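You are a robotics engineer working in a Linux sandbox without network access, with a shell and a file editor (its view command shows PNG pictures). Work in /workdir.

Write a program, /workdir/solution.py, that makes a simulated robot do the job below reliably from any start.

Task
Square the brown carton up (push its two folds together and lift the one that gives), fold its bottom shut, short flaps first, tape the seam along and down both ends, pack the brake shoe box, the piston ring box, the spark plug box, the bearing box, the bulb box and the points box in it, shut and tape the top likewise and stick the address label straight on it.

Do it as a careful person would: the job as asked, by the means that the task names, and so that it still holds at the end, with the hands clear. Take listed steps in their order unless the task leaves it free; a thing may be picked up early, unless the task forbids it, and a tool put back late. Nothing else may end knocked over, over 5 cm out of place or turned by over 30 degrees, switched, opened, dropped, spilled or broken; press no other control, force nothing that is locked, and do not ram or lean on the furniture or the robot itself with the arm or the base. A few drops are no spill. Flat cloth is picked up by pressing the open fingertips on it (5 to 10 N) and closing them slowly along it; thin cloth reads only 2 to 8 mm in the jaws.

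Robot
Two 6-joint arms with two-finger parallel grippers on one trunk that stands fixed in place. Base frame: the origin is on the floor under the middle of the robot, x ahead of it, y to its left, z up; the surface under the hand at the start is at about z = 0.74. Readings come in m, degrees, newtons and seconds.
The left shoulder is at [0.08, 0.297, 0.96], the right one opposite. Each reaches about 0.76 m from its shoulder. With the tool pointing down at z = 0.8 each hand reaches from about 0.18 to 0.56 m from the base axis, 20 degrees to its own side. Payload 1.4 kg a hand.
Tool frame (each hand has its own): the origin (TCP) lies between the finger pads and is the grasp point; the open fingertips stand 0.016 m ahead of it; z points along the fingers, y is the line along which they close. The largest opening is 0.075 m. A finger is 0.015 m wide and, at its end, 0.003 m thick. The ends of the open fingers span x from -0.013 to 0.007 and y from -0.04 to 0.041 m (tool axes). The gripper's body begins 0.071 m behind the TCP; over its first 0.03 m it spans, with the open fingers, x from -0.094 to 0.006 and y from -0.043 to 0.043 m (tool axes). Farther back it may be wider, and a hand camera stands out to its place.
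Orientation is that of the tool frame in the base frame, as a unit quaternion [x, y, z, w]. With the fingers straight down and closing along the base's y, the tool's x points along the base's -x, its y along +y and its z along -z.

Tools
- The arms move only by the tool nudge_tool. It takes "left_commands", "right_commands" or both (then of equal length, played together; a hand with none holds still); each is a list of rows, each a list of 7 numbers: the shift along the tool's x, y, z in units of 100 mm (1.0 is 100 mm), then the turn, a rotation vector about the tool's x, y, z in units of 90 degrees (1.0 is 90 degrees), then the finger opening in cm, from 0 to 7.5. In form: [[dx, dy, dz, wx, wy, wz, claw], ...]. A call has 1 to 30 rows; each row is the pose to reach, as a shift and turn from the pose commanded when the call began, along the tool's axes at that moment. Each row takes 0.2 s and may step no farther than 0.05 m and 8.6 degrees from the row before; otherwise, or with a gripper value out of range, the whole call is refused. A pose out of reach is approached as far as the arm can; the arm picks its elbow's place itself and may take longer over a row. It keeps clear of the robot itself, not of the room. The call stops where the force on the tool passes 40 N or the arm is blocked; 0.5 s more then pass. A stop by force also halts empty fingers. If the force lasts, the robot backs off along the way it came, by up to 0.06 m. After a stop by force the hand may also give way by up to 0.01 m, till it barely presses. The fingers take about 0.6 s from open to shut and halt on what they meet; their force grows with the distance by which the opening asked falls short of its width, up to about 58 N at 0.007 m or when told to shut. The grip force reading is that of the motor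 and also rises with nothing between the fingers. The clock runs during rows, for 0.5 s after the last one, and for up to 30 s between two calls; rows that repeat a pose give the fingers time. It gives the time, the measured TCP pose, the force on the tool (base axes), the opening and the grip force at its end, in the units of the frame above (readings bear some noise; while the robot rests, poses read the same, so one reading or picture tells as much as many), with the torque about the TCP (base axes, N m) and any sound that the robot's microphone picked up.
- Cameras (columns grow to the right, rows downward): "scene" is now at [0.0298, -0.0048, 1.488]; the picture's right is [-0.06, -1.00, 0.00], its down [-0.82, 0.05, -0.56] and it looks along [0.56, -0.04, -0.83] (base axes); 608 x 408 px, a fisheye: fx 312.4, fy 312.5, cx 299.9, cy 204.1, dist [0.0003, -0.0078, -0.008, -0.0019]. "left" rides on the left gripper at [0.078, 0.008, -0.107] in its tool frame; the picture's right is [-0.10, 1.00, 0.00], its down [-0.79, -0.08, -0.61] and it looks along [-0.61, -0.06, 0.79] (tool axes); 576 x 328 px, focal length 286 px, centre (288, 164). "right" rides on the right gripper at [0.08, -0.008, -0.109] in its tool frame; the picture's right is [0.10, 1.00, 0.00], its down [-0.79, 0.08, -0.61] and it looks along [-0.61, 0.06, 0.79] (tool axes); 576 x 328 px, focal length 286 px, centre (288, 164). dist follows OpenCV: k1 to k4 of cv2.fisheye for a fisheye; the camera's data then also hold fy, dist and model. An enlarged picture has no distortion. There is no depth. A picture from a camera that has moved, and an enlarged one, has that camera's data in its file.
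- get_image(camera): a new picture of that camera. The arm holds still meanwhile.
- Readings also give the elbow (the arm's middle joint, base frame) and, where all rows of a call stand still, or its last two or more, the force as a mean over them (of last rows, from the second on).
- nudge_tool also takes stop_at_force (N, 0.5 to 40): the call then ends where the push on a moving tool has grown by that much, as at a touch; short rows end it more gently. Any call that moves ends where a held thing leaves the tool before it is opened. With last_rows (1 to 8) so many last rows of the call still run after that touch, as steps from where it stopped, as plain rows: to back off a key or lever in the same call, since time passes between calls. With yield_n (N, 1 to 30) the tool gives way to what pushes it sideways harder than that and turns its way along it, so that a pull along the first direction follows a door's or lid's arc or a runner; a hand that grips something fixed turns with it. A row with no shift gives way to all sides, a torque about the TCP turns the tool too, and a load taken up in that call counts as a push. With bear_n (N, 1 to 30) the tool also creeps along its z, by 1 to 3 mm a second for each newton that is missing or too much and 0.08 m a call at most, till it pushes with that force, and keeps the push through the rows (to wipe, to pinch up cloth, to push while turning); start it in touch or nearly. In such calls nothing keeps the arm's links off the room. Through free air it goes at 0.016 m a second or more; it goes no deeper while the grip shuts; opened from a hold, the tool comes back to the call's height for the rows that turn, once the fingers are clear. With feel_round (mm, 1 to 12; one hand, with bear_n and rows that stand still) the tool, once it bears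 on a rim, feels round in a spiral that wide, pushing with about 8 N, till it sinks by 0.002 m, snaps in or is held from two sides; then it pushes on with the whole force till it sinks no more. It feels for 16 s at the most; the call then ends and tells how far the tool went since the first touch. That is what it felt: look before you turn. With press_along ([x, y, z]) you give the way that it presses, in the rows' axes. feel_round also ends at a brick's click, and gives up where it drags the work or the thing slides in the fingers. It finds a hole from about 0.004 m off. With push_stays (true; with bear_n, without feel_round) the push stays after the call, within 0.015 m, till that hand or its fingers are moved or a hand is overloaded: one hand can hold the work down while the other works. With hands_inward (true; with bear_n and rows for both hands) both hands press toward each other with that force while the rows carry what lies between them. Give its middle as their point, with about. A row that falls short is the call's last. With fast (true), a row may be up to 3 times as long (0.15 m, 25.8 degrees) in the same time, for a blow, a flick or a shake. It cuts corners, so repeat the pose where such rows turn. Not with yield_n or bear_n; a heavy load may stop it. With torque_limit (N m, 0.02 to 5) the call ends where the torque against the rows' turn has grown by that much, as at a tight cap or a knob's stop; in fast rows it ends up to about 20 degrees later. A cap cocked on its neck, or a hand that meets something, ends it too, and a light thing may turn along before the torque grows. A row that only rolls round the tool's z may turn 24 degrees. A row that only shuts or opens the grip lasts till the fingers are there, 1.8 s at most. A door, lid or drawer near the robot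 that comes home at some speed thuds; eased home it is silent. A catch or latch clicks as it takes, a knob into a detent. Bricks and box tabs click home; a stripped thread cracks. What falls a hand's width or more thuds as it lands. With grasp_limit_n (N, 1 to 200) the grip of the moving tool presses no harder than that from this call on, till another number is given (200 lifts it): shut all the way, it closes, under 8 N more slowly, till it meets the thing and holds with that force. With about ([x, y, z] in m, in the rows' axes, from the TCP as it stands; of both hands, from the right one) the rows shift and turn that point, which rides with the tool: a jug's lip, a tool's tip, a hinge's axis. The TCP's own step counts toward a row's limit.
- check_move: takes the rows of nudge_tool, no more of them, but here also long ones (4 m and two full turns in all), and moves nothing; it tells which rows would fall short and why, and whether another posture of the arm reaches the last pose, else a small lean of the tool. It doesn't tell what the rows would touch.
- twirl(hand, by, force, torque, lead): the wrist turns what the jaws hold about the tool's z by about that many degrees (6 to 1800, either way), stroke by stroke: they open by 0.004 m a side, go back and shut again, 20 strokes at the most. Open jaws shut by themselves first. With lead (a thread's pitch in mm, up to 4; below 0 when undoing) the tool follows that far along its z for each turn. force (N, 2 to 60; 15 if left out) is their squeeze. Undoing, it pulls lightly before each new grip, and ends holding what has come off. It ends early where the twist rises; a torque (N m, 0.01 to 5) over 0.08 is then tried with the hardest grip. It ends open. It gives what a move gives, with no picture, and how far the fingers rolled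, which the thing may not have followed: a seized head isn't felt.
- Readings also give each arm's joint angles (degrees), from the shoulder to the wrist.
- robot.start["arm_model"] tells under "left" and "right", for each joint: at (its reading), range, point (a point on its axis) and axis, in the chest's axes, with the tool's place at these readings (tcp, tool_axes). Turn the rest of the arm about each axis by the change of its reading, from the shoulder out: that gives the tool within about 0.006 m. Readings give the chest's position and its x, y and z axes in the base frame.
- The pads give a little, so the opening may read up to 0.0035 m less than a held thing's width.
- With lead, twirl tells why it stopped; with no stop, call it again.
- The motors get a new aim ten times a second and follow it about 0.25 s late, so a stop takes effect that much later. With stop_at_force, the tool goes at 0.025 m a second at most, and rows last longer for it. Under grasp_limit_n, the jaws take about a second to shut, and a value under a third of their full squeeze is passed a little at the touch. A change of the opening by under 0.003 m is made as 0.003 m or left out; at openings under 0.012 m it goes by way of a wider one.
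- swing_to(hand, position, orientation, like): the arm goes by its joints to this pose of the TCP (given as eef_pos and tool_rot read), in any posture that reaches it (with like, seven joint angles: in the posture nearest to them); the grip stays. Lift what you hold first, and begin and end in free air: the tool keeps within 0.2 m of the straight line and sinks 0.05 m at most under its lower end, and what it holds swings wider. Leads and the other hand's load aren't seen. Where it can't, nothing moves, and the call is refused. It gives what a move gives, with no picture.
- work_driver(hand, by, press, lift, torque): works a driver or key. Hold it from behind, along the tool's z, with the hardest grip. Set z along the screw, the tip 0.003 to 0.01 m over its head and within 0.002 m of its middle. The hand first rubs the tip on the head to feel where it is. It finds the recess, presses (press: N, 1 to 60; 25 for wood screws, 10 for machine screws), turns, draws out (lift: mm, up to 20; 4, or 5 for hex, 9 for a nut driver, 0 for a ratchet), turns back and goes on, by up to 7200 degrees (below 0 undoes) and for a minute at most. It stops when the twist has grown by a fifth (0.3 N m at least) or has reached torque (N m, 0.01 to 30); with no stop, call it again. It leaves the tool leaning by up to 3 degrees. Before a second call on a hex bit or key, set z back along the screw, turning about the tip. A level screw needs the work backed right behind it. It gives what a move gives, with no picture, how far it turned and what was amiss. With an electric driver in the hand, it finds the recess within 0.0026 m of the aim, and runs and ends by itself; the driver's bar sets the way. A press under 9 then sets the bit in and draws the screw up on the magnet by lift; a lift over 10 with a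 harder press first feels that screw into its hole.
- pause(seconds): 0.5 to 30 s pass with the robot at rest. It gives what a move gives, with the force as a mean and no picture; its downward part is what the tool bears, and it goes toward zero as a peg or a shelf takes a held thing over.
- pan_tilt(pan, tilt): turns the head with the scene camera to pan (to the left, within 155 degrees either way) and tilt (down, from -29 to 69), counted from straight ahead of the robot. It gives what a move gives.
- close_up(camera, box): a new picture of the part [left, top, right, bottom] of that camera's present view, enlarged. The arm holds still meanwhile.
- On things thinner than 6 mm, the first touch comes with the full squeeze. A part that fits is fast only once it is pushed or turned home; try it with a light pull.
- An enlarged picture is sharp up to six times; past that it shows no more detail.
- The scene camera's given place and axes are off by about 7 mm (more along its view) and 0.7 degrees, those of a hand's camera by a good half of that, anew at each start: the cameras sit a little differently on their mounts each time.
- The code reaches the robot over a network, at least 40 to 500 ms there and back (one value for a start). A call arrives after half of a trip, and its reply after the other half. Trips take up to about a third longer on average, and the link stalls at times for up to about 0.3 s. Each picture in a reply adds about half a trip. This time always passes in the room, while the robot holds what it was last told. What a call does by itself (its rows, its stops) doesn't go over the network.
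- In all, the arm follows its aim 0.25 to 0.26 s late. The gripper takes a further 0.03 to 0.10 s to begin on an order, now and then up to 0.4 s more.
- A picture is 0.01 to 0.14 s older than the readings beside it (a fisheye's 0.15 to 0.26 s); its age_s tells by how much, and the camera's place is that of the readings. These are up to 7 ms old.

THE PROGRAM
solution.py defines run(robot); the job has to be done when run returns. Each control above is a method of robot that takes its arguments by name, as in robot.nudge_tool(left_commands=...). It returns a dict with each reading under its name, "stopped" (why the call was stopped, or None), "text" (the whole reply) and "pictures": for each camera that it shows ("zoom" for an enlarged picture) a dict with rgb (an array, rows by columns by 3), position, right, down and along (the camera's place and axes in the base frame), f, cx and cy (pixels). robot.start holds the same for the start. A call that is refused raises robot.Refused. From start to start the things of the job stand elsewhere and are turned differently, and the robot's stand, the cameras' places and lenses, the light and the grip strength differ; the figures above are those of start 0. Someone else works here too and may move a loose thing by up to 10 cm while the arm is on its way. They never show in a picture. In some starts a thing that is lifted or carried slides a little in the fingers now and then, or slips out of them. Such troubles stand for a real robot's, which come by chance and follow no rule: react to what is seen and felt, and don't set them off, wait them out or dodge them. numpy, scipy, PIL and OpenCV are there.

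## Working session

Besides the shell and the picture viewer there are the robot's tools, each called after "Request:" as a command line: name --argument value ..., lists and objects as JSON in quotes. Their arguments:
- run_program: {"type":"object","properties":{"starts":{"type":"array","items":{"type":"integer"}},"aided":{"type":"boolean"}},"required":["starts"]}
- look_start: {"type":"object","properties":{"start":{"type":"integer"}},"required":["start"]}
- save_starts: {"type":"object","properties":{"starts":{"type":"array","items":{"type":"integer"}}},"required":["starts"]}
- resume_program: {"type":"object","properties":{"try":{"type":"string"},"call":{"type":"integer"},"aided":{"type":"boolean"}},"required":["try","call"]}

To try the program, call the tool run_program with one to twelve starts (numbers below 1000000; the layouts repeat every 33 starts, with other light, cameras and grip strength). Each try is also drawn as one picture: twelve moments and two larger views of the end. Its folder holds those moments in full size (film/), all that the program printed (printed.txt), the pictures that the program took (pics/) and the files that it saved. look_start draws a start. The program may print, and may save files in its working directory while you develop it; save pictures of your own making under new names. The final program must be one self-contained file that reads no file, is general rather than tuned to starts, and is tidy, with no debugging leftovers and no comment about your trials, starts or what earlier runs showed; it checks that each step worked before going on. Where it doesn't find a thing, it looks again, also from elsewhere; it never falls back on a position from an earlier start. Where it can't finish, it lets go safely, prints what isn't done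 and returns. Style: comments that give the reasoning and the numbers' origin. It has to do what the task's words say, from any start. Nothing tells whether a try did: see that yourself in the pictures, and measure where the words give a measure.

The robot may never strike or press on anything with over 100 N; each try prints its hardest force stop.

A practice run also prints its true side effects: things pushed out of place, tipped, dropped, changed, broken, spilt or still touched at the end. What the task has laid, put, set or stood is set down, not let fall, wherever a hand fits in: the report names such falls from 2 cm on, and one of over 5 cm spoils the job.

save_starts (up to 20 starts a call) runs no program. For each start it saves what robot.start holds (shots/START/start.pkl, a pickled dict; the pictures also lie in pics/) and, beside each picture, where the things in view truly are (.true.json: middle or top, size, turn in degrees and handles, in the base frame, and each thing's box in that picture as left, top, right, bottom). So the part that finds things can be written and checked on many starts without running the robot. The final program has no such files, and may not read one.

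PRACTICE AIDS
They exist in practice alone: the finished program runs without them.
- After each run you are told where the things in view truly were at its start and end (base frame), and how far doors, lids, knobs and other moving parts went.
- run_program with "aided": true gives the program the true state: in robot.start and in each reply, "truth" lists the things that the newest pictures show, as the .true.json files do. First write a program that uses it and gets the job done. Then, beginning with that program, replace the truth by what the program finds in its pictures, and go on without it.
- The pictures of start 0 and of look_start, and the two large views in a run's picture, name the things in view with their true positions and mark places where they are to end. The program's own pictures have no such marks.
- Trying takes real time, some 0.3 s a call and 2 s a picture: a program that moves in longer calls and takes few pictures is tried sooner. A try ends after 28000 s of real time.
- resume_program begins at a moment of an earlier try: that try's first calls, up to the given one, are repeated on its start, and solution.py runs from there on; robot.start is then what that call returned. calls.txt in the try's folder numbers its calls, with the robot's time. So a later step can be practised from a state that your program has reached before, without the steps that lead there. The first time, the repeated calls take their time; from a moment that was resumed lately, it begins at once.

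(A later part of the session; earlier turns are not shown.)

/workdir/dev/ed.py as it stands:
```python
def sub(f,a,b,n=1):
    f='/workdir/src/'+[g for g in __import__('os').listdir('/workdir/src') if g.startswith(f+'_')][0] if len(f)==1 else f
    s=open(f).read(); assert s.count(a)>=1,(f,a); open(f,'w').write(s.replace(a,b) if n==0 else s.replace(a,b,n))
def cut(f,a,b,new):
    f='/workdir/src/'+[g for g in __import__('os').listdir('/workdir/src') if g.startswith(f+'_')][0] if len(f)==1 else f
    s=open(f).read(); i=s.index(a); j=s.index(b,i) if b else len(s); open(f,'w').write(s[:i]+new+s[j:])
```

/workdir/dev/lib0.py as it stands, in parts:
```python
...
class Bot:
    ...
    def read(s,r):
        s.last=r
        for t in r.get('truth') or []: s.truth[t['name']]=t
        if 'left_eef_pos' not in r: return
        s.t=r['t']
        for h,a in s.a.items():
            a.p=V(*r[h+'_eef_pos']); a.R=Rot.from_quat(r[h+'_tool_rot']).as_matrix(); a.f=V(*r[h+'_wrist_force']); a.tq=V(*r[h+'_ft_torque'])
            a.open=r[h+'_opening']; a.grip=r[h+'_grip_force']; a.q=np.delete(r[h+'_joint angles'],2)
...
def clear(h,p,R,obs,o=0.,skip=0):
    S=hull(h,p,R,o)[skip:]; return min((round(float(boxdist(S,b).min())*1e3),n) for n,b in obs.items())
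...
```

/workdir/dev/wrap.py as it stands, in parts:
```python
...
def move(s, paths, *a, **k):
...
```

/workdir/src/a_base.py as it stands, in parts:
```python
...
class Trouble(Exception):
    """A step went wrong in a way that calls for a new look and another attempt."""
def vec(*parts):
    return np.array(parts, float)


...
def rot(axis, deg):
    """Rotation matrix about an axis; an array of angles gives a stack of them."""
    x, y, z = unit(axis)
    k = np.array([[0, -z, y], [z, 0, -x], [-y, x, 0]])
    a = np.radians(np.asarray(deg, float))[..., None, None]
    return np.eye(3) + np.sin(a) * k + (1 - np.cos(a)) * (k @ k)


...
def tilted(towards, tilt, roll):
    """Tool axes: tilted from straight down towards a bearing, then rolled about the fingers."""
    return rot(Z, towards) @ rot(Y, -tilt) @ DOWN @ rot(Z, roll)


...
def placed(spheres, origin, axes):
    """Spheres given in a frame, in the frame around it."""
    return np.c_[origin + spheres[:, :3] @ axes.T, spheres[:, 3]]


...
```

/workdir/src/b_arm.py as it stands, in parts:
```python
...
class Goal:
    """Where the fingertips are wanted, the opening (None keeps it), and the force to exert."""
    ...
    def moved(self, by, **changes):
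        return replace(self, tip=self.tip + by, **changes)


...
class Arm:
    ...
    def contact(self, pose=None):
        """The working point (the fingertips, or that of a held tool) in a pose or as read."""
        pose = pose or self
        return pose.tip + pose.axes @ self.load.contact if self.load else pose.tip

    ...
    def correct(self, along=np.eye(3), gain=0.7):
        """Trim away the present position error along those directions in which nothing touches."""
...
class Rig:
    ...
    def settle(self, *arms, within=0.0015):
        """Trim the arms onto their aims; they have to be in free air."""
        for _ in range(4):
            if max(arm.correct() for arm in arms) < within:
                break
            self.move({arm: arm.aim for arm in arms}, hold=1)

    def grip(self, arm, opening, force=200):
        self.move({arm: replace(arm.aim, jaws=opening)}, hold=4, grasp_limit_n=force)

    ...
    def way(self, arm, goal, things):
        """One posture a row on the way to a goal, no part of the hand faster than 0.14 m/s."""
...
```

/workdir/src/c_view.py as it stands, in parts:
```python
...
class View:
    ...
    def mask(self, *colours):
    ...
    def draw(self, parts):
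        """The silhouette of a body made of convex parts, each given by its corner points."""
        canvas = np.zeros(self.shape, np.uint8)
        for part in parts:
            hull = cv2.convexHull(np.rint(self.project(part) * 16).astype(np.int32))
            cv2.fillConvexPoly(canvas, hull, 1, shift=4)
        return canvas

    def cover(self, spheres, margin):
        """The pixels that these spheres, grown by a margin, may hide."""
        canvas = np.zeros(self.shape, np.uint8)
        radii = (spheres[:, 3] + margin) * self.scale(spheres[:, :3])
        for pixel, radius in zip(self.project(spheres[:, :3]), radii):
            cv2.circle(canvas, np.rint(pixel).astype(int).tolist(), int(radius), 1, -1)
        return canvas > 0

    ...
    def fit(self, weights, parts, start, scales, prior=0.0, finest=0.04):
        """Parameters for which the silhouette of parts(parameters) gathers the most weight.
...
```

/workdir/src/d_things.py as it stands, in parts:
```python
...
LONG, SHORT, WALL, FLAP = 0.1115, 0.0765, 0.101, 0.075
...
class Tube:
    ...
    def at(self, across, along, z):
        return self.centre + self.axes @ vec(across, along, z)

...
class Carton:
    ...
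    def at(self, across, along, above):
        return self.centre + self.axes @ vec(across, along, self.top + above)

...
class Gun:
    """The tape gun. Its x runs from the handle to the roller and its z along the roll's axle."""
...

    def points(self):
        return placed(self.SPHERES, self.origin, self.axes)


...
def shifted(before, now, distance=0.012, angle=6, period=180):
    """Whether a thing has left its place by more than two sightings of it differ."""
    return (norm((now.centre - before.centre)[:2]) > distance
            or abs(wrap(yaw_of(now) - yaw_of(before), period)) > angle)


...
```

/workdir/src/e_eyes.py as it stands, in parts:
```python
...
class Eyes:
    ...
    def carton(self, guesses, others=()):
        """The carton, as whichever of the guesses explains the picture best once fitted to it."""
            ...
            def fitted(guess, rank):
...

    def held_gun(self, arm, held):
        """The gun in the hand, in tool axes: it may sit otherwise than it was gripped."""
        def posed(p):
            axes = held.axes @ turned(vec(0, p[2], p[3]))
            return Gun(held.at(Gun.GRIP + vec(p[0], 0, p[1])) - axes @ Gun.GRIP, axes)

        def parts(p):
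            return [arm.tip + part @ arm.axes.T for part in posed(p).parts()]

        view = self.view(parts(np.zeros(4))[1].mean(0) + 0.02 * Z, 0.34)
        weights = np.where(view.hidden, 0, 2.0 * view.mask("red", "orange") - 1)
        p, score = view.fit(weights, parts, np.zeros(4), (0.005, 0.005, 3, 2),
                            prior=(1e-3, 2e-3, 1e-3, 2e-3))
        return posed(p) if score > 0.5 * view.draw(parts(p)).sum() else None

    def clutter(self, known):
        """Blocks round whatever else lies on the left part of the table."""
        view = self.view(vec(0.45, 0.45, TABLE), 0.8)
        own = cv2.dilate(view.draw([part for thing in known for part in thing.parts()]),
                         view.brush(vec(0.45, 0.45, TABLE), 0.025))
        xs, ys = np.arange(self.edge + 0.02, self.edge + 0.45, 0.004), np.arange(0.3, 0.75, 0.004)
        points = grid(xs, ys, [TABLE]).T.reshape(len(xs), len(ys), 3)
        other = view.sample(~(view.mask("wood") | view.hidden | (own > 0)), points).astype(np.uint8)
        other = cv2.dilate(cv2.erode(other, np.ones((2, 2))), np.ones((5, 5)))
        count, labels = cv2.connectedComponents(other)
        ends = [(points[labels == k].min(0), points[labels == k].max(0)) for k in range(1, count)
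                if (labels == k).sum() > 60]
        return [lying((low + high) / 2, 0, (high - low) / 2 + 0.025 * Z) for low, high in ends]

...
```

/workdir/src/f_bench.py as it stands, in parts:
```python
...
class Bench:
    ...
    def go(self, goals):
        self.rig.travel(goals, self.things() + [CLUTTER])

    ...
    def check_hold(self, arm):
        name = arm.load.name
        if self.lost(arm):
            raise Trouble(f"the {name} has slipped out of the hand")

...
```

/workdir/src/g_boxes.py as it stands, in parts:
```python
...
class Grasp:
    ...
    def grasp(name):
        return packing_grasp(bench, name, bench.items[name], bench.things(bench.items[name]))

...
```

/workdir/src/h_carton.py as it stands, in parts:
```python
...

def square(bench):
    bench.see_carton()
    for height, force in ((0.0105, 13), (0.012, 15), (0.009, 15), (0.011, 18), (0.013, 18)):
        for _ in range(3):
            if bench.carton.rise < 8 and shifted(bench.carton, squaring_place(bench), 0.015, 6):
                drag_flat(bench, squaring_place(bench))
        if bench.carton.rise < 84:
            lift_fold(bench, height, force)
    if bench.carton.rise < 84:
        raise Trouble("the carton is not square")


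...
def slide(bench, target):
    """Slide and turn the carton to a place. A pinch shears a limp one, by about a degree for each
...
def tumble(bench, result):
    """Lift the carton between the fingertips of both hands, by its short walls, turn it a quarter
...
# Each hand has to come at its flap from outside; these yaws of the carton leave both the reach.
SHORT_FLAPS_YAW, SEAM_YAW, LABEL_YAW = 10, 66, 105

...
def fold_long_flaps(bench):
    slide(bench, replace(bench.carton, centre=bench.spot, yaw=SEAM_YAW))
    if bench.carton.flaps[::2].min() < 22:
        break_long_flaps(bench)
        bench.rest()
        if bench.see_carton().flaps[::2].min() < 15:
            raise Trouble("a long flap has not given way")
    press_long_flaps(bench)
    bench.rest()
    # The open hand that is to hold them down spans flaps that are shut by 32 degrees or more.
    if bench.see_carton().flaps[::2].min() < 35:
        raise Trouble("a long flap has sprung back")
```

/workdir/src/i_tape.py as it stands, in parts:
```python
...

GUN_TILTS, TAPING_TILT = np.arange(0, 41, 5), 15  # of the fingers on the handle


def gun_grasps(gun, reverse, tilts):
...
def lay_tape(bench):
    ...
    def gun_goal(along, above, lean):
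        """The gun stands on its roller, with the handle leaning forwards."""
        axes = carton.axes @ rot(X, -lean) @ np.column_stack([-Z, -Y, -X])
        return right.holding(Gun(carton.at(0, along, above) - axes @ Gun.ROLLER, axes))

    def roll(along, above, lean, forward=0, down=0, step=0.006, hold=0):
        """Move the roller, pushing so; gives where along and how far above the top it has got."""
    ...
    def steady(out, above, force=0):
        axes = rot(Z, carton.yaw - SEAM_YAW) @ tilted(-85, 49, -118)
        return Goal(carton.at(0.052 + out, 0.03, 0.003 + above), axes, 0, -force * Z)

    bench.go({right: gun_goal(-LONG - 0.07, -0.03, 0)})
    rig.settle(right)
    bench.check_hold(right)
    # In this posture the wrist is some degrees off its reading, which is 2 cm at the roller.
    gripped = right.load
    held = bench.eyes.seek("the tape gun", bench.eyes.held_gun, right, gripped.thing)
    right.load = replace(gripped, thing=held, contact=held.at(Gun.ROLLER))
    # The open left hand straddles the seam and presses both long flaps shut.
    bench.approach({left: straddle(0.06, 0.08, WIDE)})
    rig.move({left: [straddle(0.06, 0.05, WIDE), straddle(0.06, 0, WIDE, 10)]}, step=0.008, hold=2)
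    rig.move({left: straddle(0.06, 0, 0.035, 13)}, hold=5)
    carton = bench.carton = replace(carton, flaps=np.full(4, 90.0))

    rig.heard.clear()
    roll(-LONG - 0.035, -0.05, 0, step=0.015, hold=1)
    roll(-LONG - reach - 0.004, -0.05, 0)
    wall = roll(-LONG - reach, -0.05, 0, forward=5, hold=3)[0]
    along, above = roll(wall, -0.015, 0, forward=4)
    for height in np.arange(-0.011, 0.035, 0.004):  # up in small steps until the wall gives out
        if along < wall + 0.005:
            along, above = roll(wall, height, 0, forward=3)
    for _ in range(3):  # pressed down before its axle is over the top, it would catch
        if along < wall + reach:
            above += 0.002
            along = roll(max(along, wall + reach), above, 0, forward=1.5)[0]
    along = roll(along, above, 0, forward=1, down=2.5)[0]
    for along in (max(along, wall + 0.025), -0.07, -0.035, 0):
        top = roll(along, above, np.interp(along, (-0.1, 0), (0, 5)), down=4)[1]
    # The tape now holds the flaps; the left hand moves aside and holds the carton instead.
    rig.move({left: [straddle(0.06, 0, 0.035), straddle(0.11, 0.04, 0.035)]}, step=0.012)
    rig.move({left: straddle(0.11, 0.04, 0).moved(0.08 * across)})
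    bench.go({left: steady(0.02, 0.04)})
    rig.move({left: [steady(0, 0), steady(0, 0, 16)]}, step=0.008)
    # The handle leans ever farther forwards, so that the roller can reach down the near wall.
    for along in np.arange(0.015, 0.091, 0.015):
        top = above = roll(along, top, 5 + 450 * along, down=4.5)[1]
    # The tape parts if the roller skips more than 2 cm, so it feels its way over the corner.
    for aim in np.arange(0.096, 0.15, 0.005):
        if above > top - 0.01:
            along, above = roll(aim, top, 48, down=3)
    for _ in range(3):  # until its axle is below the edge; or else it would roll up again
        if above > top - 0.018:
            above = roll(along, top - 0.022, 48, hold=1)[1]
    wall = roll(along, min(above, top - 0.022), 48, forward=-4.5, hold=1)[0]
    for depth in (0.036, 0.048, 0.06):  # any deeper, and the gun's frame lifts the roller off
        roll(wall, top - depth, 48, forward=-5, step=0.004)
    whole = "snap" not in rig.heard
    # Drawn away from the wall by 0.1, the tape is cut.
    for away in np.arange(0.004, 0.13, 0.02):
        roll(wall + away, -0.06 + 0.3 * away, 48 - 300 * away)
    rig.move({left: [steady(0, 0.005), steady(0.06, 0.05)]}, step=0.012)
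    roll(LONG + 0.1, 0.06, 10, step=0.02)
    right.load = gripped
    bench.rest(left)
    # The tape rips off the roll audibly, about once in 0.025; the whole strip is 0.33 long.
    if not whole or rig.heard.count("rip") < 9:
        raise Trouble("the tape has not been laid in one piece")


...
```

```bash
cd /workdir/dev; python - <<'E'
exec(open('/workdir/dev/ed.py').read())
cut('e','    def held_gun(self, arm, held):','    def clutter(self, known):','''    def held_gun(self, arm, held):
        """The gun in the hand, in tool axes: it may have slid or swivelled between the pads.
        What counts is the roller, so only the tape that runs to it is fitted."""
        def posed(p):
            axes = held.axes @ rot(Y, p[1])
            return Gun(held.at(Gun.GRIP + p[0] * X) - axes @ Gun.GRIP, axes)

        def band(p):
            return [arm.tip + posed(p).band() @ arm.axes.T]

        view, p = self.view(arm.contact(), 0.24), np.zeros(2)
        for radius in (0.07, 0.045):
            near = view.cover(np.r_[arm.tip + arm.axes @ posed(p).at(Gun.ROLLER), 0][None], radius)
            p, score = view.fit((2.0 * view.mask("orange") - 1) * near, band, p, (0.005, 2), 2e-3)
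        return posed(p) if score > 0.6 * view.draw(band(p))[near].sum() else None

''')
sub('d','''    def points(self):
        return placed(self.SPHERES''','''    def band(self):
        """The tape, 0.048 wide, on its way from the roll round the roller."""
        rim = self.ROLLER + self.ROLLER_RADIUS * rot(Z, np.arange(0, 360, 45))[:, :, 0]
        edge = np.vstack([rim, self.ROLL + self.ROLL_RADIUS * X])
        return self.origin + np.vstack([edge + 0.024 * Z, edge - 0.024 * Z]) @ self.axes.T

    def points(self):
        return placed(self.SPHERES''')
sub('h',"SHORT_FLAPS_YAW, SEAM_YAW, LABEL_YAW = 10, 66, 105","SHORT_FLAPS_YAW, LONG_FLAPS_YAW = 10, 66")
s=open('../src/h_carton.py').read().replace('SEAM_YAW','LONG_FLAPS_YAW'); open('../src/h_carton.py','w').write(s)
sub('i',"of the fingers on the handle\n","of the fingers on the handle\nTAPING_YAW = 53  # of the carton: the right arm then reaches both ends of the seam\n")
sub('i','''        axes = rot(Z, carton.yaw - SEAM_YAW) @ tilted(-85, 49, -118)
        return Goal(carton.at(0.052 + out, 0.03, 0.003 + above), axes, 0, -force * Z)

    bench.go({right: gun_goal(-LONG - 0.07, -0.03, 0)})
    rig.settle(right)
    bench.check_hold(right)
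    # In this posture the wrist is some degrees off its reading, which is 2 cm at the roller.
''','''        return Goal(carton.at(0.052 + out, 0.03, 0.003 + above), tilted(-85, 49, -118), 0, -force * Z)

    def stuck():
        """Whether the tape has been heard to rip off the roll since this was last asked."""
        sounds, rig.heard = rig.heard, []
        heard.extend(sounds)
        return "rip" in sounds

    bench.go({right: gun_goal(-LONG - 0.07, 0.04, 0)})
    bench.check_hold(right)
''')
cut('i','    rig.heard.clear()\n','    # The tape now holds the flaps','''    heard, rig.heard = [], []
    roll(-LONG - 0.04, -0.04, -3, step=0.015, hold=1)
    # The gun's side plate lifts the roller off a wall towards which the handle leans by 5 degrees.
    for lean, force in ((-3, 3), (-7, 4), (-11, 5)):
        roll(-LONG - reach - 0.015, -0.05, lean)
        roll(-LONG - reach - 0.008, -0.05, lean)
        wall = roll(-LONG - reach, -0.05, lean, forward=force, hold=3)[0]
        if stuck():
            break
    else:
        raise Trouble("the tape does not take on the wall")
    # The tape parts where the roller skips 2.5 cm, and the arm gives by 17 mm a newton this way.
    # So it pushes only lightly as it goes up, in small steps, until the wall gives out.
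    along, above = roll(wall, -0.02, lean, forward=force)
    for height in np.arange(-0.014, 0.035, 0.004):
        if along < wall + 0.005:
            along, above = roll(wall, height, lean, forward=1.7)
    for _ in range(4):  # pressed down before its axle is over the top, it would catch
        if along < wall + reach - 0.002:
            above += 0.002
            along = roll(wall + reach, above, lean, forward=1)[0]
    roll(max(along, wall + reach + 0.008), above, lean, down=3)
    for along in np.linspace(wall + 0.04, 0, 4):
        top = roll(along, above, np.interp(along, (-0.1, 0), (0, 5)), down=4.5)[1]
''')
cut('i','    # The handle leans ever farther','    # Drawn away from the wall','''    # The handle leans ever farther forwards, so that the roller can reach down the near wall.
    # At 54 degrees, the side plate would lift it off the top.
    for along in np.arange(0.015, 0.091, 0.015):
        top = above = roll(along, top, 5 + 420 * along, down=4.5)[1]
    for aim in np.arange(0.096, 0.16, 0.005):  # it feels its way over the corner
        if above > top - 0.01:
            along, above = roll(aim, top, 43, down=3.5)
    for _ in range(3):  # until its axle is below the edge; or else it would roll up again
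        if above > top - 0.018:
            above = roll(along, top - 0.022, 46, hold=1)[1]
    wall = roll(along, min(above, top - 0.022), 48, forward=-4.5, hold=1)[0]
    stuck()
    for depth in (0.036, 0.049, 0.062):  # any deeper, and the gun's frame lifts the roller off
        roll(wall, top - depth, 54, forward=-5, step=0.004)
    whole = stuck() and "snap" not in heard
''')
sub('i',"48 - 300 * away","54 - 300 * away")
sub('i','''    # The tape rips off the roll audibly, about once in 0.025; the whole strip is 0.33 long.
    if not whole or rig.heard.count("rip") < 9:''','''    if not whole:''')
sub('i',"yaw=SEAM_YAW","yaw=TAPING_YAW")
sub('h','''        square(bench)
        tumble(''','''        square(bench)
        place = replace(bench.carton, centre=bench.spot + vec(0.02, 0.03, 0), yaw=0)
        if shifted(bench.carton, place, 0.06, 12):
            slide(bench, place)
        tumble(''')
E
cat ../src/j_label.py
```

```text
# ------------------------------------------------------------------------------------------ label

LABEL_INSET = 0.04  # from the label's middle to the fingertips, on its free end


def label_spot(carton, along, above):
    """A point over the half of the top that is to bear the label, the one nearer the right arm."""
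    return carton.at(-0.028, along, above)


def take_label(bench):
    """Pinch the end that overhangs the feeder and draw the label off."""
    rig, arm, eyes = bench.rig, bench.right, bench.eyes
    slide(bench, replace(bench.carton, centre=bench.spot, yaw=LABEL_YAW))
    label = bench.label = eyes.seek("the label", eyes.label, bench.label.centre, LABEL_HEIGHT)
    inwards = label.axes[:, 0]
    tip = label.centre - LABEL_INSET * inwards
    # The jaws are above and below it, the fingers dipping by 30 degrees and swung aside for reach.
    swings = np.arange(-45, 11, 5.0)
    axes = label.axes @ rot(Y, 30) @ rot(Z, swings) @ frame(X, Z)
    ease = np.min([bench.ease(arm, tip + by, axes, bench.things(bench.feeder), 0.03) for by in
                   (0, -0.05 * inwards, 0.12 * Z - 0.1 * inwards)], 0)
    grasp = Goal(tip, axes[np.argmax(np.minimum(ease, 2) - 0.02 * abs(swings))], 0.022)
    bench.go({arm: grasp.moved(0.06 * Z - 0.05 * inwards, jaws=0.03)})
    rig.move({arm: grasp.moved(-0.045 * inwards, jaws=0.03)}, step=0.015)
    rig.settle(arm)
    rig.move({arm: grasp}, step=0.008, hold=1)
    arm.correct()
    rig.move({arm: grasp}, hold=1)
    rig.grip(arm, 0, 20)
    arm.load = Load(LABEL, Block(0.03 * Z, grasp.axes.T @ label.axes, vec(0.055, 0.04, 0.03)))
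    rig.move({arm: arm.aim.moved(0.12 * Z - 0.1 * inwards)}, step=0.008)
    bench.rest(arm)
    if eyes.label(label.centre, LABEL_HEIGHT):
        arm.load = None
        raise Trouble("the label has stayed on its feeder")


def on_label(carton, along, above, force=0):
    return Goal(label_spot(carton, along, above), tilted(-45, 45, -60), 0, -force * Z)


def lay_label(bench):
    """Lay the label on the top, its long side along the seam; the left hand pins it there."""
    rig, left, right, carton = bench.rig, bench.left, bench.right, bench.see_carton()
    axes = rot(Z, carton.yaw - 90) @ right.load.thing.axes.T

    def lay(along, above):
        return Goal(label_spot(carton, along, above), axes)

    bench.approach({right: lay(0.025, 0.095)})
    # The free end droops and touches first; the hand comes down along the arc of the paper.
    rig.move({right: [lay(0.025, 0.07), lay(0.035, 0.05), lay(0.045, 0.025), lay(0.05, 0.01)]},
             step=0.008, hold=1)
    right.load = None
    try:
        bench.go({left: on_label(carton, -0.035, 0.05)})
        rig.move({left: [on_label(carton, -0.035, 0.003, force) for force in (0, 5)]},
                 step=0.01, hold=2)
    finally:
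        bench.let_go(right, 0.01)
    rig.move({right: lay(0.085, 0.014)}, step=0.005)
    rig.move({right: lay(0.15, 0.05)}, step=0.012)
    bench.rest(right)
    rig.move({left: [on_label(carton, -0.035, above) for above in (0.003, 0.06)]}, step=0.01)
    bench.rest()


def stick_label(bench):
    """Take the label, lay it and press it on, going on from wherever an earlier go has left off."""
    rig, left, eyes = bench.rig, bench.left, bench.eyes
    if not bench.right.load and not eyes.label(bench.see_carton().centre, bench.carton.top + CARD):
        take_label(bench)
    if bench.right.load:
        lay_label(bench)
    carton = bench.see_carton()
    label = eyes.seek("the label", eyes.label, carton.centre, carton.top + CARD)
    middle = (label.centre - carton.centre) @ carton.axes[:, 1]
    bench.approach({left: on_label(carton, middle, 0.05)})
    for along in middle + vec(0, 0.04, -0.04):  # spot by spot; wiping would drag the label along
        stages = ((0.02, 0), (0.003, 0), (0.003, 6))
        rig.move({left: [on_label(carton, along, *stage) for stage in stages]}, step=0.01, hold=2)
        rig.move({left: [on_label(carton, along, *stage) for stage in stages[1::-1]]}, step=0.01)
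    rig.move({left: left.aim.moved(0.04 * Z)})
    bench.rest()
    label = eyes.seek("the label", eyes.label, carton.centre, carton.top + CARD)
    if abs(wrap(yaw_of(label) - carton.yaw, 90)) > 8:
        print("The label is not straight.")
```

```bash
cd /workdir; dev/l 086_start45 1209 1262 | cut -c1-130; grep "TRUE \(address\|label\)" runs/086_start45/log.txt
```

```text
1209 2614.2 carton Carton [0.431 0.021 70.5 0.188 81.25 75. 86.25 68.75] T[0.481 0.166 0.792] y71 t90 btf=90 ftf=90 ltf=90 rtf=90
1209 2614.2 ===== 13 sticking on the label real 3734
1210 2614.2 carton Carton [0.431 0.021 70. 0.562 90. 90. 90. 90.] T[0.481 0.166 0.792] y71 t90 btf=90 ftf=90 ltf=90 rtf=90
1211 2614.2 label None
1211 2614.2 > take_label
1212 2614.2 carton Carton [0.431 0.021 70. 0.562 90. 90. 90. 90.] T[0.481 0.166 0.792] y71 t90 btf=90 ftf=90 ltf=90 rtf=90
1212 2614.2 > slide_stroke
1214 2626.2 l [0.421 0.139 0.808] e[0 0 0] r1 r [0.443 -0.095 0.809] e[1 1 1] r2 
1215 2626.2 carton Carton [0.431 0.021 70. 0.562 90. 90. 90. 90.] T[0.481 0.166 0.792] y71 t90 btf=90 ftf=90 ltf=90 rtf=90
1216 2631.8 l [0.341 0.095 0.802] e[0 -1 -6] r0 F2 r [0.474 -0.039 0.808] e[-5 -3 0] r1 F2 
1217 2634.2 l [0.327 0.122 0.803] e[-6 -2 -5] r1 r [0.485 -0.064 0.806] e[-2 1 -2] r1 
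1219 2639.4 carton Carton [0.411 0.029 107.25 -1.312 90. 90. 90. 90.] T[0.369 0.177 0.792] y106 t90 btf=90 ftf=90 ltf=90 rtf=90
1220 2639.4 label [0.594 -0.453 0.815] y-7 err [8. -9. 0.] -0
1222 2647.8 r [0.509 -0.443 0.816] e[-1 -1 1] r1 o30.0 
1223 2650.2 r [0.554 -0.449 0.82] e[0 -1 5] r1 o22.0 
1224 2651.5 r [0.555 -0.448 0.815] e[0 0 0] r1 o22.0 
1225 2654.4 r [0.557 -0.449 0.82] e[2 -1 5] r2 o8.0 
1226 2659.0 ! stopped in row 18 (right hand): the held thing left the tool; the commanded pose is now the measured one stopped in 
1226 2659.0 r [0.467 -0.436 0.913] e[0 0 0] r0 
1226 2659.0 PRINT stopped in row 18 (right hand): the held thing left the tool; the commanded pose is now the measured one; trying
1227 2660.5 l [0.489 0.408 1.132] e[0 -1 0] r0 r [0.467 -0.436 0.912] e[0 0 0] r0 
1231 2668.7 ===== 13 sticking on the label real 3802
1231 2668.7 > lay_label
1232 2668.7 carton Carton [0.411 0.028 107. -0.938 90. 90. 90. 90.] T[0.369 0.177 0.792] y106 t90 btf=90 ftf=90 ltf=90 rtf=90
1234 2675.6 r [0.395 -0.004 0.939] e[0 1 1] r0 
1235 2675.6 carton Carton [0.41 0.03 106.25 -0.562 90. 90. 90. 90.] T[0.369 0.177 0.792] y106 t90 btf=90 ftf=90 ltf=90 rtf=90
1236 2681.7 r [0.371 -0.015 0.853] e[0 -2 0] r0 
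1238 2689.2 l [0.453 0.015 0.846] e[0 3 0] r1 F5 
1239 2691.4 r [0.373 -0.014 0.857] e[2 -1 4] r1 o10.0 
1240 2693.9 r [0.34 -0.023 0.856] e[2 1 -1] r1 o10.0 
1241 2696.4 r [0.276 -0.043 0.889] e[0 -1 -4] r6 o10.0 
1243 2704.0 l [0.452 0.015 0.893] e[-1 3 -10] r1 
1245 2708.9 carton Carton [0.41 0.028 106.75 -1.5 90. 90. 90. 90.] T[0.369 0.177 0.792] y106 t90 btf=90 ftf=90 ltf=90 rtf=90
1246 2708.9 label None
1249 2712.5 label None
1252 2715.8 label None
1254 2718.9 PRINT the label is not to be seen; trying again
1255 2721.2 l [0.486 0.412 1.134] e[0 -1 0] r0 r [0.492 -0.302 1.145] e[-1 0 0] r0 o10.0 
1257 2724.1 ===== 13 sticking on the label real 3872
1258 2724.1 carton Carton [0.41 0.029 106.75 -1.5 90. 90. 90. 90.] T[0.369 0.177 0.792] y106 t90 btf=90 ftf=90 ltf=90 rtf=90
1259 2724.1 label None
1259 2724.1 > take_label
1260 2724.1 carton Carton [0.41 0.028 107.25 -1.125 90. 90. 90. 90.] T[0.369 0.177 0.792] y106 t90 btf=90 ftf=90 ltf=90 rtf=90
1261 2724.1 label None
1287 2757.6 TRUE address label [0.582, -0.446, 0.79] -115.0 49
1287 2757.6 TRUE label feeder [0.498, -0.429, 0.777] -98.0 0
```

```bash
cd /workdir/dev; grep -h -B1 -A1 "o[0-9]\.[0-9] " <(../dev/l 084_start56 730 760) | head -5; grep -h -A9 "> take_label" ../runs/082_start1/log.txt | head -0; python - <<'E'
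exec(open('/workdir/dev/ed.py').read())
sub('j',"on its free end\n","on its free end\nLABEL_YAW = 105  # of the carton, so that the right hand can hold the label along the seam\n")
sub('j','''    rig.move({arm: grasp}, step=0.008, hold=1)
    arm.correct()
    rig.move({arm: grasp}, hold=1)
    rig.grip(arm, 0, 20)
''','''    for back in (0, 0.006, 0.012):
        for _ in range(2):
            rig.move({arm: grasp.moved(-back * inwards)}, step=0.008, hold=1)
            arm.correct()
        rig.grip(arm, 0, 20)
        if arm.opening < 0.003:  # or else the jaws have the feeder's lip as well
            break
        rig.grip(arm, grasp.jaws)
    else:
        rig.move({arm: grasp.moved(-0.05 * inwards)}, step=0.008)
        raise Trouble("the label can't be taken without its feeder")
''')
E
grep -h -A16 "> take_label" ../runs/08[24]_start{1,56}/log.txt 2>/dev/null| grep " r \[0.[56]" | cut -c1-70; cat ../src/g_boxes.py | grep -v "^$"
```

```text
# ------------------------------------------------------------------------------------------ boxes
@dataclass
class Berth:
    """A box's place in the carton and how it is held for it.
    The hand fits into the carton only upright and in its near half, and its camera stops it 4 cm
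    above the floor. So a box is taken by its near end with the fingers tilted forwards: with the
    hand upright again, its far end reaches down to the floor.
    """
    along: float  # where along the carton
    lean: float  # of the hand towards the nearer end wall, to keep its body off it
    floor: float  # the height of what it is put on, above the carton's floor
    tilt: float  # of the fingers when they take it
    height: float  # of the fingertips above its underside
    inset: float  # of the fingertips from its near end
# The low boxes go to the ends and the stack to the middle, which leaves the short flaps room to be
# bent in past level.
BERTHS = {
    "spark plug box": Berth(-0.077, -18, 0, 20, 0.013, 0.022),
    "points box": Berth(0.075, 18, 0, 20, 0.011, 0.018),
    "brake shoe box": Berth(-0.032, 0, 0, 10, 0.019, 0.026),
    "bulb box": Berth(0.026, 0, 0, 10, 0.021, 0.02),
    "bearing box": Berth(0, 0, 0.038, 0, 0.009, 0.02),
    "piston ring box": Berth(0, 0, 0.06, 0, 0.007, 0.02),
}
BOX_GRIP = 20  # N: holds the heaviest box by its end, and dents none
@dataclass
class Grasp:
    """A way to take a box across its y, or with arrays for fields, many ways."""
    box: Block
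    tilt: float  # of the fingers, towards the box's x
    inset: float
    height: float
    lean: float = 0.0  # the jaws may be out of level and askew; shutting, they bring the box round
    skew: float = 0.0
    @property
    def jaws(self):
        return min(WIDE, 2 * self.box.half[1] + 0.024)
    def pose(self):
        box, inset, height = self.box, np.array(self.inset)[..., None], np.array(self.height)[..., None]
        return (box.centre + (inset - box.half[0]) * box.axes[..., 0] + (height - box.half[2]) * Z,
                box.axes @ rot(Z, self.skew) @ rot(X, self.lean) @ rot(Y, -self.tilt) @ DOWN)
    def ease(self, bench, arm, things):
        return bench.ease_from_above(arm, *self.pose(), things, self.jaws)
    def pick(self, index):
        return replace(self, **{key: value[index] for key, value in vars(self).items()
                                if isinstance(value, np.ndarray)})
def facings(box):
    """The box with its x along each way from which the jaws can span it."""
    turns = [Block(box.centre, box.axes @ rot(Z, 90 * k), box.half[[k % 2, 1 - k % 2, 2]])
             for k in range(4)]
    return [turn for turn in turns if 2 * turn.half[1] < WIDE - 0.015]
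def packing_grasp(bench, name, box, things):
    """The left hand's grasp for putting a box in its berth, or None if it lies awkwardly."""
    berth, found = BERTHS[name], [(0.6, None)]
    tilts = np.arange(-5.0, min(berth.tilt + 21, 31), 5)
    for facing in facings(box):
        if facing.half[0] >= facing.half[1] and facing.axes[0, 0] > -0.3:
            grasps = Grasp(facing, tilts, berth.inset, berth.height)
            ease = grasps.ease(bench, bench.left, things)
            merit = np.minimum(ease, 1.1) - 0.01 * abs(tilts - berth.tilt) * (ease > 0.9)
            found.append((merit.max(), grasps.pick(merit.argmax())))
    return max(found, key=lambda f: f[0])[1]
def carrying_grasps(bench, box, things):
    """The plainest grasp for each arm, facing and tilt, the best first."""
    found = []
    for arm, facing in product(bench.arms, facings(box)):
        half = facing.half
        tilt, inset, lean, skew = grid(np.r_[-10:50:4, 50:60:2], (0.009, 0.014, 0.022, min(half[0], 0.04)),
                                       (-16, -7, 0, 7, 16), (-20, 0, 20))
        grasps = Grasp(facing, tilt, inset, 0, lean, skew)
        # The lower finger stays 4 mm off the table and the upper one 6 mm below the box's top.
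        rise = grasps.jaws / 2 * abs(sin(lean))
        grasps.height = np.maximum(0.005 + 0.007 * abs(sin(tilt)) + rise, half[2])
        grasps.height = np.maximum(grasps.height, (2 * half[2] - 0.0061 - rise) * (tilt > 50))
        ease = grasps.ease(bench, arm, things)
        usable = (ease > 0.4) & (grasps.height + rise < 2 * half[2] - 0.006)
        merit = (np.minimum(ease, 1.2) - 0.006 * abs(tilt) - 0.02 * abs(lean) - 0.02 * abs(skew)
                 + np.minimum(inset / half[0], 0.7) - 0.2 * (half[0] < half[1]))
        for low in range(-10, 59, 12):
            if (group := np.flatnonzero(usable & (tilt >= low) & (tilt < low + 12))).size:
                best = group[merit[group].argmax()]
                found.append((merit[best], arm, grasps.pick(best)))
    return sorted(found, key=lambda f: -f[0])
def take_box(bench, arm, name, grasp):
    box = grasp.box
    bench.descend(arm, name, Goal(*grasp.pose(), grasp.jaws))
    axes = (rot(Y, -grasp.tilt) @ DOWN).T
    centre = axes @ ((box.centre - arm.tip) @ box.axes * (1, 0, 1))  # the jaws centre it
    bench.lift(arm, Load(name, Block(centre, axes, box.half), box, 2 * box.half[1]), BOX_GRIP)
def free_places(bench, box, things, spacing):
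    """A stack of places at which a box and the fingers beside it keep a spacing from all else."""
    edge, cell = bench.eyes.edge, 0.005
    xs, ys = np.arange(edge - 0.1, 0.85, cell), np.arange(-0.25, 0.8, cell)
    cells = grid(xs, ys, [TABLE + 0.004], [0]).T.reshape(len(xs), len(ys), 4)
    room = np.min([thing.gap(cells) for thing in things] + [cells[..., 0] - edge + spacing], 0)
    x, y, yaw = grid(np.arange(edge + 0.04, 0.68, 0.015), np.arange(-0.1, 0.64, 0.015),
                     range(-105, 106, 15))
    centres, axes = np.c_[x, y, x * 0 + TABLE + box.half[2]], rot(Z, yaw)
    footprint = grid(np.linspace(-1, 1, 7), np.linspace(-1, 1, 5), [0]) * (box.half + 0.014 * Y)[:, None]
    covered = (centres[..., None] + axes @ footprint)[:, :2] - vec(xs[0], ys[0])[:, None]
    free = room[tuple(np.rint(covered / cell).astype(int).swapaxes(0, 1))].min(1) > spacing
    return Block(centres[free], axes[free], box.half)
def awkwardness(bench, place, zone):
    """How bad a place, or each of a stack, is for a box that the left hand is to pack: in metres
    from the best one, which is straight ahead of the left arm with the box pointing at it."""
    askew = bearing(place.axes[..., 0]) - bearing(place.centre - bench.left.base)
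    askew = wrap(askew + 90 * (place.half[0] < place.half[1]), 90 if np.ptp(place.half[:2]) == 0 else 180)
    return (norm(place.centre[..., :2] - (0.42, 0.38)) + 0.001 * abs(askew)
            + 0.5 * intrudes(place, zone))
def intrudes(place, zone):
    points = grid(np.linspace(-1, 1, 5), (-1, 0, 1), [0]).T * place.half
    points = place.centre[..., None, :] + points @ np.swapaxes(place.axes, -1, -2)
    spheres = np.concatenate([points, 0 * points[..., :1]], -1)
    return np.any([part.gap(spheres).min(-1) < 0 for part in zone], 0)
def carry_box(bench, name, zone, spacing):
    """Carry a box out of the zone to where it can be taken for packing, or else part of the way.
    False if no arm can make it lie better than it does."""
    box = bench.items[name]
    things = bench.things(box)
    later = bench.things(box, bench.carton) + packing_place(bench).blocks()
    def cost(place):
        return awkwardness(bench, place, zone) + 0.3 * (not packing_grasp(bench, name, place, later))
    bar, plan = cost(box) - 0.04, None
    grasps = carrying_grasps(bench, box, things)
    for merit, arm, grasp in grasps[:8]:
        handicap = 0.3 * (grasps[0][0] - merit)
        places = free_places(bench, grasp.box, things, spacing)
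        rough = awkwardness(bench, places, zone) + handicap
        reached = slack(arm.inverse(*replace(grasp, box=places, lean=0, skew=0).pose())) > 8
        order = [k for k in np.argsort(rough) if reached[k] and rough[k] < bar][:900]
        places = Block(places.centre[order], places.axes[order], places.half)
        ease = replace(grasp, box=places, lean=0, skew=0).ease(bench, arm, things)
        for k in np.flatnonzero(ease > min(0.7, grasp.height / 0.02))[:40]:
            place = Block(places.centre[k], places.axes[k], places.half)
            if rough[order[k]] < bar and (full := cost(place) + handicap) < bar:
                bar, plan = full, (arm, grasp, place)
    if plan:
        arm, grasp, place = plan
        take_box(bench, arm, name, grasp)
        bench.put_down(arm, place)
        if place.half[0] < place.half[1]:
            bench.items[name] = lying(place.centre, yaw_of(place) + 90, box.half)
    return bool(plan)
def turn_box(bench, name):
    """Push one end of a far box that lies crosswise, so that its other end swings towards the arm.
    Pushed at an end, a bar turns about the point 0.21 of its length past its middle."""
    box = bench.items[name]
    things, half = bench.things(box), box.half
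    tilt, roll = grid(range(10, 71, 5), range(-90, 91, 30))
    found = [(0.5, None, None)]
    for arm in bench.arms:
        out = bearing(box.centre - arm.base)
        askew = wrap(out - yaw_of(box), 180)
        if abs(askew) < 30 or half[0] < 0.03 or norm((box.centre - arm.base)[:2]) < 0.48:
            continue
        sense, pivot = np.sign(askew), box.centre - 0.42 * half[0] * heading(out - askew)
        yaws = out - np.linspace(askew, 15 * sense, 6)
        stages = [lying(pivot + 0.42 * half[0] * heading(yaw), yaw, half) for yaw in yaws]
        tips = [stage.centre + stage.axes @ vec(half[0] - 0.01, -sense * (half[1] + gap), 0.013 - half[2])
                for stage, gap in zip(stages[:1] + stages + stages[-1:], (0.02, *[0.002] * 6, 0.015))]
        axes = tilted(out, tilt, roll)
        ease = np.minimum(bench.ease_from_above(arm, tips[0], axes, things + [box], 0),
                          bench.ease_from_above(arm, tips[-2], axes, things, 0))
        merit = np.minimum(ease, 1.2) - 0.003 * tilt - 0.001 * abs(roll)
        if min(part.gap(stages[-1].points()).min() for part in bench.fixtures) > 0:
            found.append((merit.max(), arm, [Goal(tip, axes[merit.argmax()], 0) for tip in tips], stages))
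    _, arm, path, *stages = max(found, key=lambda f: f[0])
    if arm:
        bench.descend(arm, name, path[0])
        bench.rig.move({arm: path[1:]}, step=0.006)
        bench.items[name] = stages[0][-1]
        bench.rig.move({arm: path[-1].moved(0.07 * Z)})
    return bool(arm)
def shift_box(bench, name, zone, depth=2):
    """Make one move towards a better place for a box; False if there is none. If the hands can't
    get at it, first move one of those that lie before it."""
    box = bench.see(name)
    if (any(carry_box(bench, name, zone, spacing) for spacing in (0.019, 0.01))
            or turn_box(bench, name)):
        bench.rest()
        return bool(bench.see(name))
    out = bearing(box.centre - bench.left.base)
    lane = lying(box.centre - 0.07 * heading(out), out, vec(0.15, 0.085, 0.05))
    others = sorted((other for other in bench.boxes()
                     if depth and other != name and intrudes(bench.items[other], [lane])),
                    key=lambda other: norm(bench.items[other].centre - lane.centre))
    return any(shift_box(bench, other, zone + [lane], depth - 1) for other in others)
def packing_place(bench):
    """Where the carton stands for packing: near and a little to the left, for the left hand."""
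    return Carton(vec(max(0.39, bench.eyes.edge + 0.075), max(0.08, bench.spot[1]), 0), 0, inverted=False)
def squaring_place(bench):
    """Where the flat carton is squared: the right hand needs room between it and the gun."""
    return Tube(vec(bench.spot[0] + 0.025, max(0.02, beside_gun(bench) + 0.34), 0), 0, 0)
def make_room(bench):
    """Clear the boxes from where the carton will be squared and turned, and from behind there."""
    x, y = squaring_place(bench).centre[:2]
    left = packing_place(bench).centre[1] + 0.11
    zone = [lying((0.5, left - 0.4), 0, vec(0.4, 0.4, 0.05)),
            lying((x - 0.01, max(y + 0.19, left + 0.04) - 0.4), 0, vec(0.16, 0.4, 0.05)),
            lying((x + 0.045, y + 0.15), 0, vec(0.06, 0.1, 0.05))]  # the left hand lies low here
    # Boxes are put down 5 mm clear of the zone, so that one put a little short may stay.
    wider = [replace(part, half=part.half + 0.005) for part in zone]
    names = list(BOXES)
    for _ in range(3 * len(BOXES)):
        amiss = [name for name in names if intrudes(bench.items[name], zone)]
        if not amiss:
            return
        name = min(amiss, key=lambda name: norm(bench.items[name].centre - bench.left.base))
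        if not bench.attempt(shift_box, name, wider):
            names.remove(name)  # at worst the carton will push it aside
def pack_box(bench, name, grasp):
    rig, arm, berth, carton = bench.rig, bench.left, BERTHS[name], bench.carton
    take_box(bench, arm, name, grasp)
    held = arm.load.thing
    axes = carton.axes @ rot(X, berth.lean) @ rot(Y, 3) @ DOWN
    # The box ends 10 mm from the near wall, and the hand's body as far from the far one.
    hangs = -(held.corners() @ axes[2]).min()
    height = max(TABLE + 2 * CARD + berth.floor + hangs, 0.785 + 0.0003 * abs(berth.lean))
    inside = Goal(carton.at(-0.038, berth.along, 0) * FLAT + height * Z, axes)
    clear = carton.top + FLAP + 0.015 + hangs
    def at(z):
        return inside.moved(axes[:, 2] * (z - height) / axes[2, 2])
    bench.approach({arm: at(clear)})
    bench.check_hold(arm)
    for z in np.linspace(clear, height, 4)[1:]:
        rig.move({arm: at(z)}, step=0.012, turn=4, hold=1)
        arm.correct([X, Y] if z < height + 0.01 else np.eye(3))
    bench.let_go(arm, arm.load.width + 0.007)
    rig.move({arm: at(clear)}, step=0.015)
    bench.rest(arm)
def pack_next(bench):
    """Pack a box that lies handy, or else make one lie so. The stack comes last."""
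    slide(bench, packing_place(bench))
    lowest = min(BERTHS[name].floor for name in bench.boxes())
    names = sorted((name for name in bench.boxes() if BERTHS[name].floor == lowest),
                   key=lambda name: norm(bench.items[name].centre - bench.left.base))
    def grasp(name):
        return packing_grasp(bench, name, bench.items[name], bench.things(bench.items[name]))
    name = next(filter(grasp, names), names[0])
    bench.see(name)
    if grasp(name):
        pack_box(bench, name, grasp(name))
    else:
        carton = bench.carton.blocks()[0]  # the carton hides what lies close behind it
        zone = [Block(carton.centre + 0.08 * X, carton.axes, carton.half + (0.1, 0.03, 0))]
        if not any(shift_box(bench, name, zone) for name in names):
            raise Trouble(f"the {name} can't be got at")
def pack(bench):
    for _ in range(4 * len(BOXES)):
        if not bench.boxes():
            return
        bench.attempt(pack_next)
    raise Trouble("the boxes don't come to hand")
```

```bash
cd /workdir; for r in 082_start1 084_start56; do dev/l $r | grep -A14 "> take_label" | tail -3 | cut -c1-80; done; echo; dev/l 086_start38 88 123 | cut -c1-110 | grep -v " l \[0.489"; echo; dev/l 086_start35 71 135 | cut -c1-110 | grep -v " l \[0.489" | grep -v "^... ..... [lr] " | head -40
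```

```text
874 1958.7 l [0.482 0.415 1.135] e[0 0 0] r0 r [0.498 -0.3 1.14] e[0 0 0] r0 o10
876 1961.3 ===== 13 sticking on the label real 2696
876 1961.3 > slide
750 1469.2 r [0.487 -0.533 0.816] e[-1 1 1] r1 o22.1 
751 1470.3 r [0.488 -0.534 0.814] e[-1 1 -1] r1 o22.1 
752 1472.9 r [0.492 -0.535 0.824] e[3 0 9] r3 

 88 158.1 l [0.444 0.455 0.79] e[3 0 6] r1 o38.6 
 89 159.3 l [0.442 0.455 0.786] e[1 0 2] r1 o38.6 
 90 160.5 l [0.441 0.455 0.783] e[0 -1 -1] r1 o38.6 
 91 162.3 l [0.443 0.455 0.766] e[1 0 5] r1 o38.6 
 92 163.4 l [0.443 0.455 0.765] e[1 0 9] r1 o38.6 
 93 165.4 l [0.442 0.455 0.761] e[1 0 4] r1 o66.7 
 94 167.0 l [0.436 0.452 0.824] e[-5 -4 -13] r1 o66.7 
 96 170.8 bulb box [0.441 0.459 0.759] y27 err [2. 11. 0.] -0
 96 170.8 > shift_box piston ring box
 97 170.8 piston ring box [0.706 0.117 0.749] y-49 err [8. 5. 0.] -1
 97 170.8 > carry_box piston ring box
 97 170.8 > take_box piston ring box
 99 177.2 piston ring box [0.704 0.116 0.749] y-48 err [6. 4. 0.] 0
100 179.0 l [0.709 0.12 0.8] e[3 3 13] r1 o74.9 
101 180.2 l [0.706 0.118 0.79] e[0 1 3] r1 o74.9 
102 181.3 l [0.706 0.117 0.788] e[0 0 1] r1 o74.9 
103 183.3 l [0.717 0.114 0.768] e[10 -3 16] r3 o74.9 
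104 184.5 l [0.719 0.112 0.768] e[13 -5 16] r6 o74.9 
105 189.7 l [0.717 0.112 0.766] e[11 -4 14] r6 
106 191.8 l [0.719 0.11 0.768] e[13 -7 16] r7 o74.9 
106 191.8 PRINT the piston ring box is not in the hand; trying again
107 193.4 l [0.719 0.111 0.77] e[0 1 2] r0 o74.9 r [0.495 -0.299 1.141] e[0 0 0] r0 
108 195.2 l [0.701 0.118 0.789] e[-3 0 -10] r1 o74.9 
110 201.4 > shift_box piston ring box
111 201.4 piston ring box [0.706 0.117 0.749] y-49 err [8. 5. 0.] -1
111 201.4 > carry_box piston ring box
111 201.4 > take_box piston ring box
113 207.3 piston ring box [0.704 0.116 0.749] y-48 err [6. 4. 0.] 0
114 209.2 l [0.709 0.12 0.798] e[3 3 11] r1 o74.9 
115 210.3 l [0.708 0.117 0.79] e[2 0 3] r1 o74.9 
116 211.5 l [0.706 0.118 0.785] e[0 1 -2] r1 o74.9 
117 212.7 l [0.706 0.117 0.785] e[0 0 -2] r1 o74.9 
118 213.9 l [0.706 0.117 0.785] e[0 0 -2] r1 o74.9 
119 215.8 l [0.713 0.115 0.768] e[6 -2 16] r3 o74.9 
120 217.0 l [0.717 0.113 0.768] e[11 -3 16] r5 o74.9 
121 222.2 l [0.714 0.112 0.765] e[8 -5 14] r4 
122 224.3 l [0.716 0.111 0.768] e[10 -5 16] r5 o74.9 
122 224.3 PRINT the piston ring box is not in the hand; trying again
123 225.9 l [0.717 0.112 0.77] e[1 1 2] r0 o74.9 r [0.494 -0.3 1.14] e[0 0 0] r0 

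 71 110.2 bulb box [0.472 0.19 0.759] y-14 err [-1. 1. 0.] 0
 71 110.2 > carry_box bulb box
 71 110.2 > take_box bulb box
 73 125.6 bulb box [0.472 0.19 0.759] y-14 err [-1. 1. 0.] 0
 89 154.2 bulb box [0.414 0.38 0.759] y13 err [-2. 3. 0.] 0
 89 154.2 > shift_box spark plug box
 90 154.2 spark plug box [0.49 0.281 0.753] y49 err [-2. 1. 0.] 0
 90 154.2 > carry_box spark plug box
 90 154.2 > take_box spark plug box
 92 160.1 spark plug box [0.49 0.281 0.753] y49 err [-2. 1. 0.] 0
108 188.5 spark plug box [0.402 0.305 0.753] y-2 err [-2. 1. 0.] 0
108 188.5 > shift_box bearing box
109 188.5 bearing box [0.589 0.183 0.751] y-28 err [-3. 1. 0.] 0
109 188.5 > carry_box bearing box
109 188.5 > take_box bearing box
111 195.4 bearing box [0.589 0.183 0.751] y-28 err [-3. 1. 0.] 0
128 225.8 bearing box [0.491 0.41 0.751] y9 err [-2. 3. 0.] -2
128 225.8 > shift_box piston ring box
129 225.8 piston ring box [0.747 0.059 0.749] y78 err [-2. 1. 0.] -1
129 225.8 > carry_box piston ring box
129 225.8 > take_box piston ring box
131 232.6 piston ring box [0.747 0.059 0.749] y78 err [-2. 1. 0.] -1
```

```bash
cd /workdir; dev/l 086_start35 132 190 | cut -c1-100 | grep -v " l \[0.489" | head -34; echo; dev/l 086_start35 855 872 | cut -c1-100; echo;  dev/l 086_start40 106 117 | cut -c1-100
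```

```text
132 234.4 l [0.735 0.066 0.802] e[6 3 15] r1 o74.7 
133 235.6 l [0.728 0.066 0.78] e[-1 3 -6] r1 o74.7 
134 236.7 l [0.726 0.064 0.78] e[-2 1 -7] r1 o74.7 
135 237.9 l [0.729 0.062 0.787] e[0 0 0] r1 o74.7 
136 239.9 l [0.726 0.063 0.755] e[-2 0 3] r1 o74.7 
137 241.1 l [0.731 0.061 0.756] e[2 -2 4] r1 o74.7 
138 247.5 l [0.732 0.061 0.757] e[4 -2 5] r1 
139 249.8 l [0.732 0.061 0.757] e[4 -2 5] r1 o75.0 
139 249.8 PRINT the piston ring box is not in the hand; trying again
140 251.2 l [0.733 0.062 0.758] e[1 1 1] r0 o75.0 r [0.499 -0.299 1.134] e[0 1 0] r0 
141 252.8 l [0.716 0.07 0.778] e[-3 0 -10] r1 o75.0 
143 259.4 > shift_box piston ring box
145 259.4 piston ring box None
149 259.4 piston ring box None
153 263.8 piston ring box None
159 267.8 piston ring box None
163 267.8 piston ring box None
165 272.6 PRINT the piston ring box is not to be seen; trying again
166 274.4 l [0.491 0.411 1.136] e[1 -1 0] r0 o75.0 r [0.499 -0.3 1.134] e[0 1 0] r0 
168 276.7 > shift_box piston ring box
170 276.7 piston ring box None
176 280.2 piston ring box None
182 284.3 piston ring box None
186 284.3 piston ring box None
188 289.1 PRINT the piston ring box is not to be seen; trying again
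189 290.9 l [0.488 0.411 1.134] e[0 0 0] r0 o75.0 r [0.5 -0.301 1.134] e[0 0 0] r0 

856 1510.7 brake shoe box [0.729 0.262 0.758] y60 err [-3. 2. 0.] 0
857 1512.6 l [0.725 0.249 0.816] e[3 0 11] r1 o74.5 
858 1513.8 l [0.721 0.25 0.802] e[0 1 -3] r0 o74.5 
859 1515.0 l [0.721 0.25 0.802] e[0 1 -3] r0 o74.5 
860 1516.1 l [0.721 0.25 0.802] e[0 1 -3] r0 o74.5 
861 1517.4 l [0.721 0.25 0.802] e[0 1 -3] r0 o74.5 
862 1519.3 l [0.725 0.247 0.784] e[3 -2 14] r2 o74.5 
863 1520.5 l [0.728 0.246 0.774] e[7 -3 5] r3 o74.6 
864 1523.9 l [0.725 0.247 0.773] e[3 -2 3] r3 o52.3 
865 1527.5 ! stopped in row 7 (left hand): the held thing left the tool; the commanded pose is now t
865 1527.5 l [0.716 0.249 0.828] e[0 0 0] r0 o23.9 
865 1527.5 PRINT stopped in row 7 (left hand): the held thing left the tool; the commanded pose is n
866 1528.9 l [0.716 0.249 0.83] e[0 0 2] r0 r [0.502 -0.299 1.128] e[0 0 0] r0 
871 1536.6 carton Carton [0.424 0.076 3.5 -2.438 -1.25 0. 0. 0.] T[0.579 0.082 0.792] y3 t90 btf=5
872 1536.6 brake shoe box [0.712 0.268 0.758] y41 err [-3. 2. 0.] 1
872 1536.6 > shift_box brake shoe box

107 160.7 points box [0.675 0.202 0.752] y-50 err [3. 2. 0.] 1
108 162.2 l [0.672 0.208 0.789] e[2 2 2] r1 o61.9 
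109 163.2 l [0.669 0.208 0.78] e[-2 2 -7] r1 o61.9 
110 164.2 l [0.669 0.207 0.784] e[-2 1 -3] r1 o61.9 
111 165.2 l [0.674 0.206 0.795] e[3 0 8] r1 o61.9 
112 166.2 l [0.672 0.206 0.787] e[1 0 0] r1 o61.9 
113 168.0 l [0.675 0.206 0.764] e[4 0 12] r1 o61.9 
114 169.1 l [0.671 0.206 0.751] e[0 0 -1] r1 o61.9 
115 174.5 l [0.669 0.205 0.747] e[-2 -1 -5] r0 
116 176.6 l [0.67 0.204 0.748] e[-1 -2 -4] r1 o62.2 
116 176.6 PRINT the points box is not in the hand; trying again
117 177.8 l [0.67 0.205 0.749] e[0 1 0] r0 o62.2 r [0.495 -0.301 1.141] e[0 1 0] r0 
```

```bash
cd /workdir; dev/l 086_start43 60 467 | grep "PRINT\|=====\|> \(take\|turn\)" | cut -c1-70 | awk '{k=$0; sub(/^[0-9]+ [0-9.]+ /,"",k); if(k!=p) print; p=k}' | head -30
```

```text
 65 100.3 ===== 1 making room real 147
 66 100.3 > take_box brake shoe box
 83 144.0 > take_box points box
101 181.0 > take_box points box
422 743.5 ===== 2 squaring the carton real 903
467 853.0 ===== 3 standing it on its top real 1041
```

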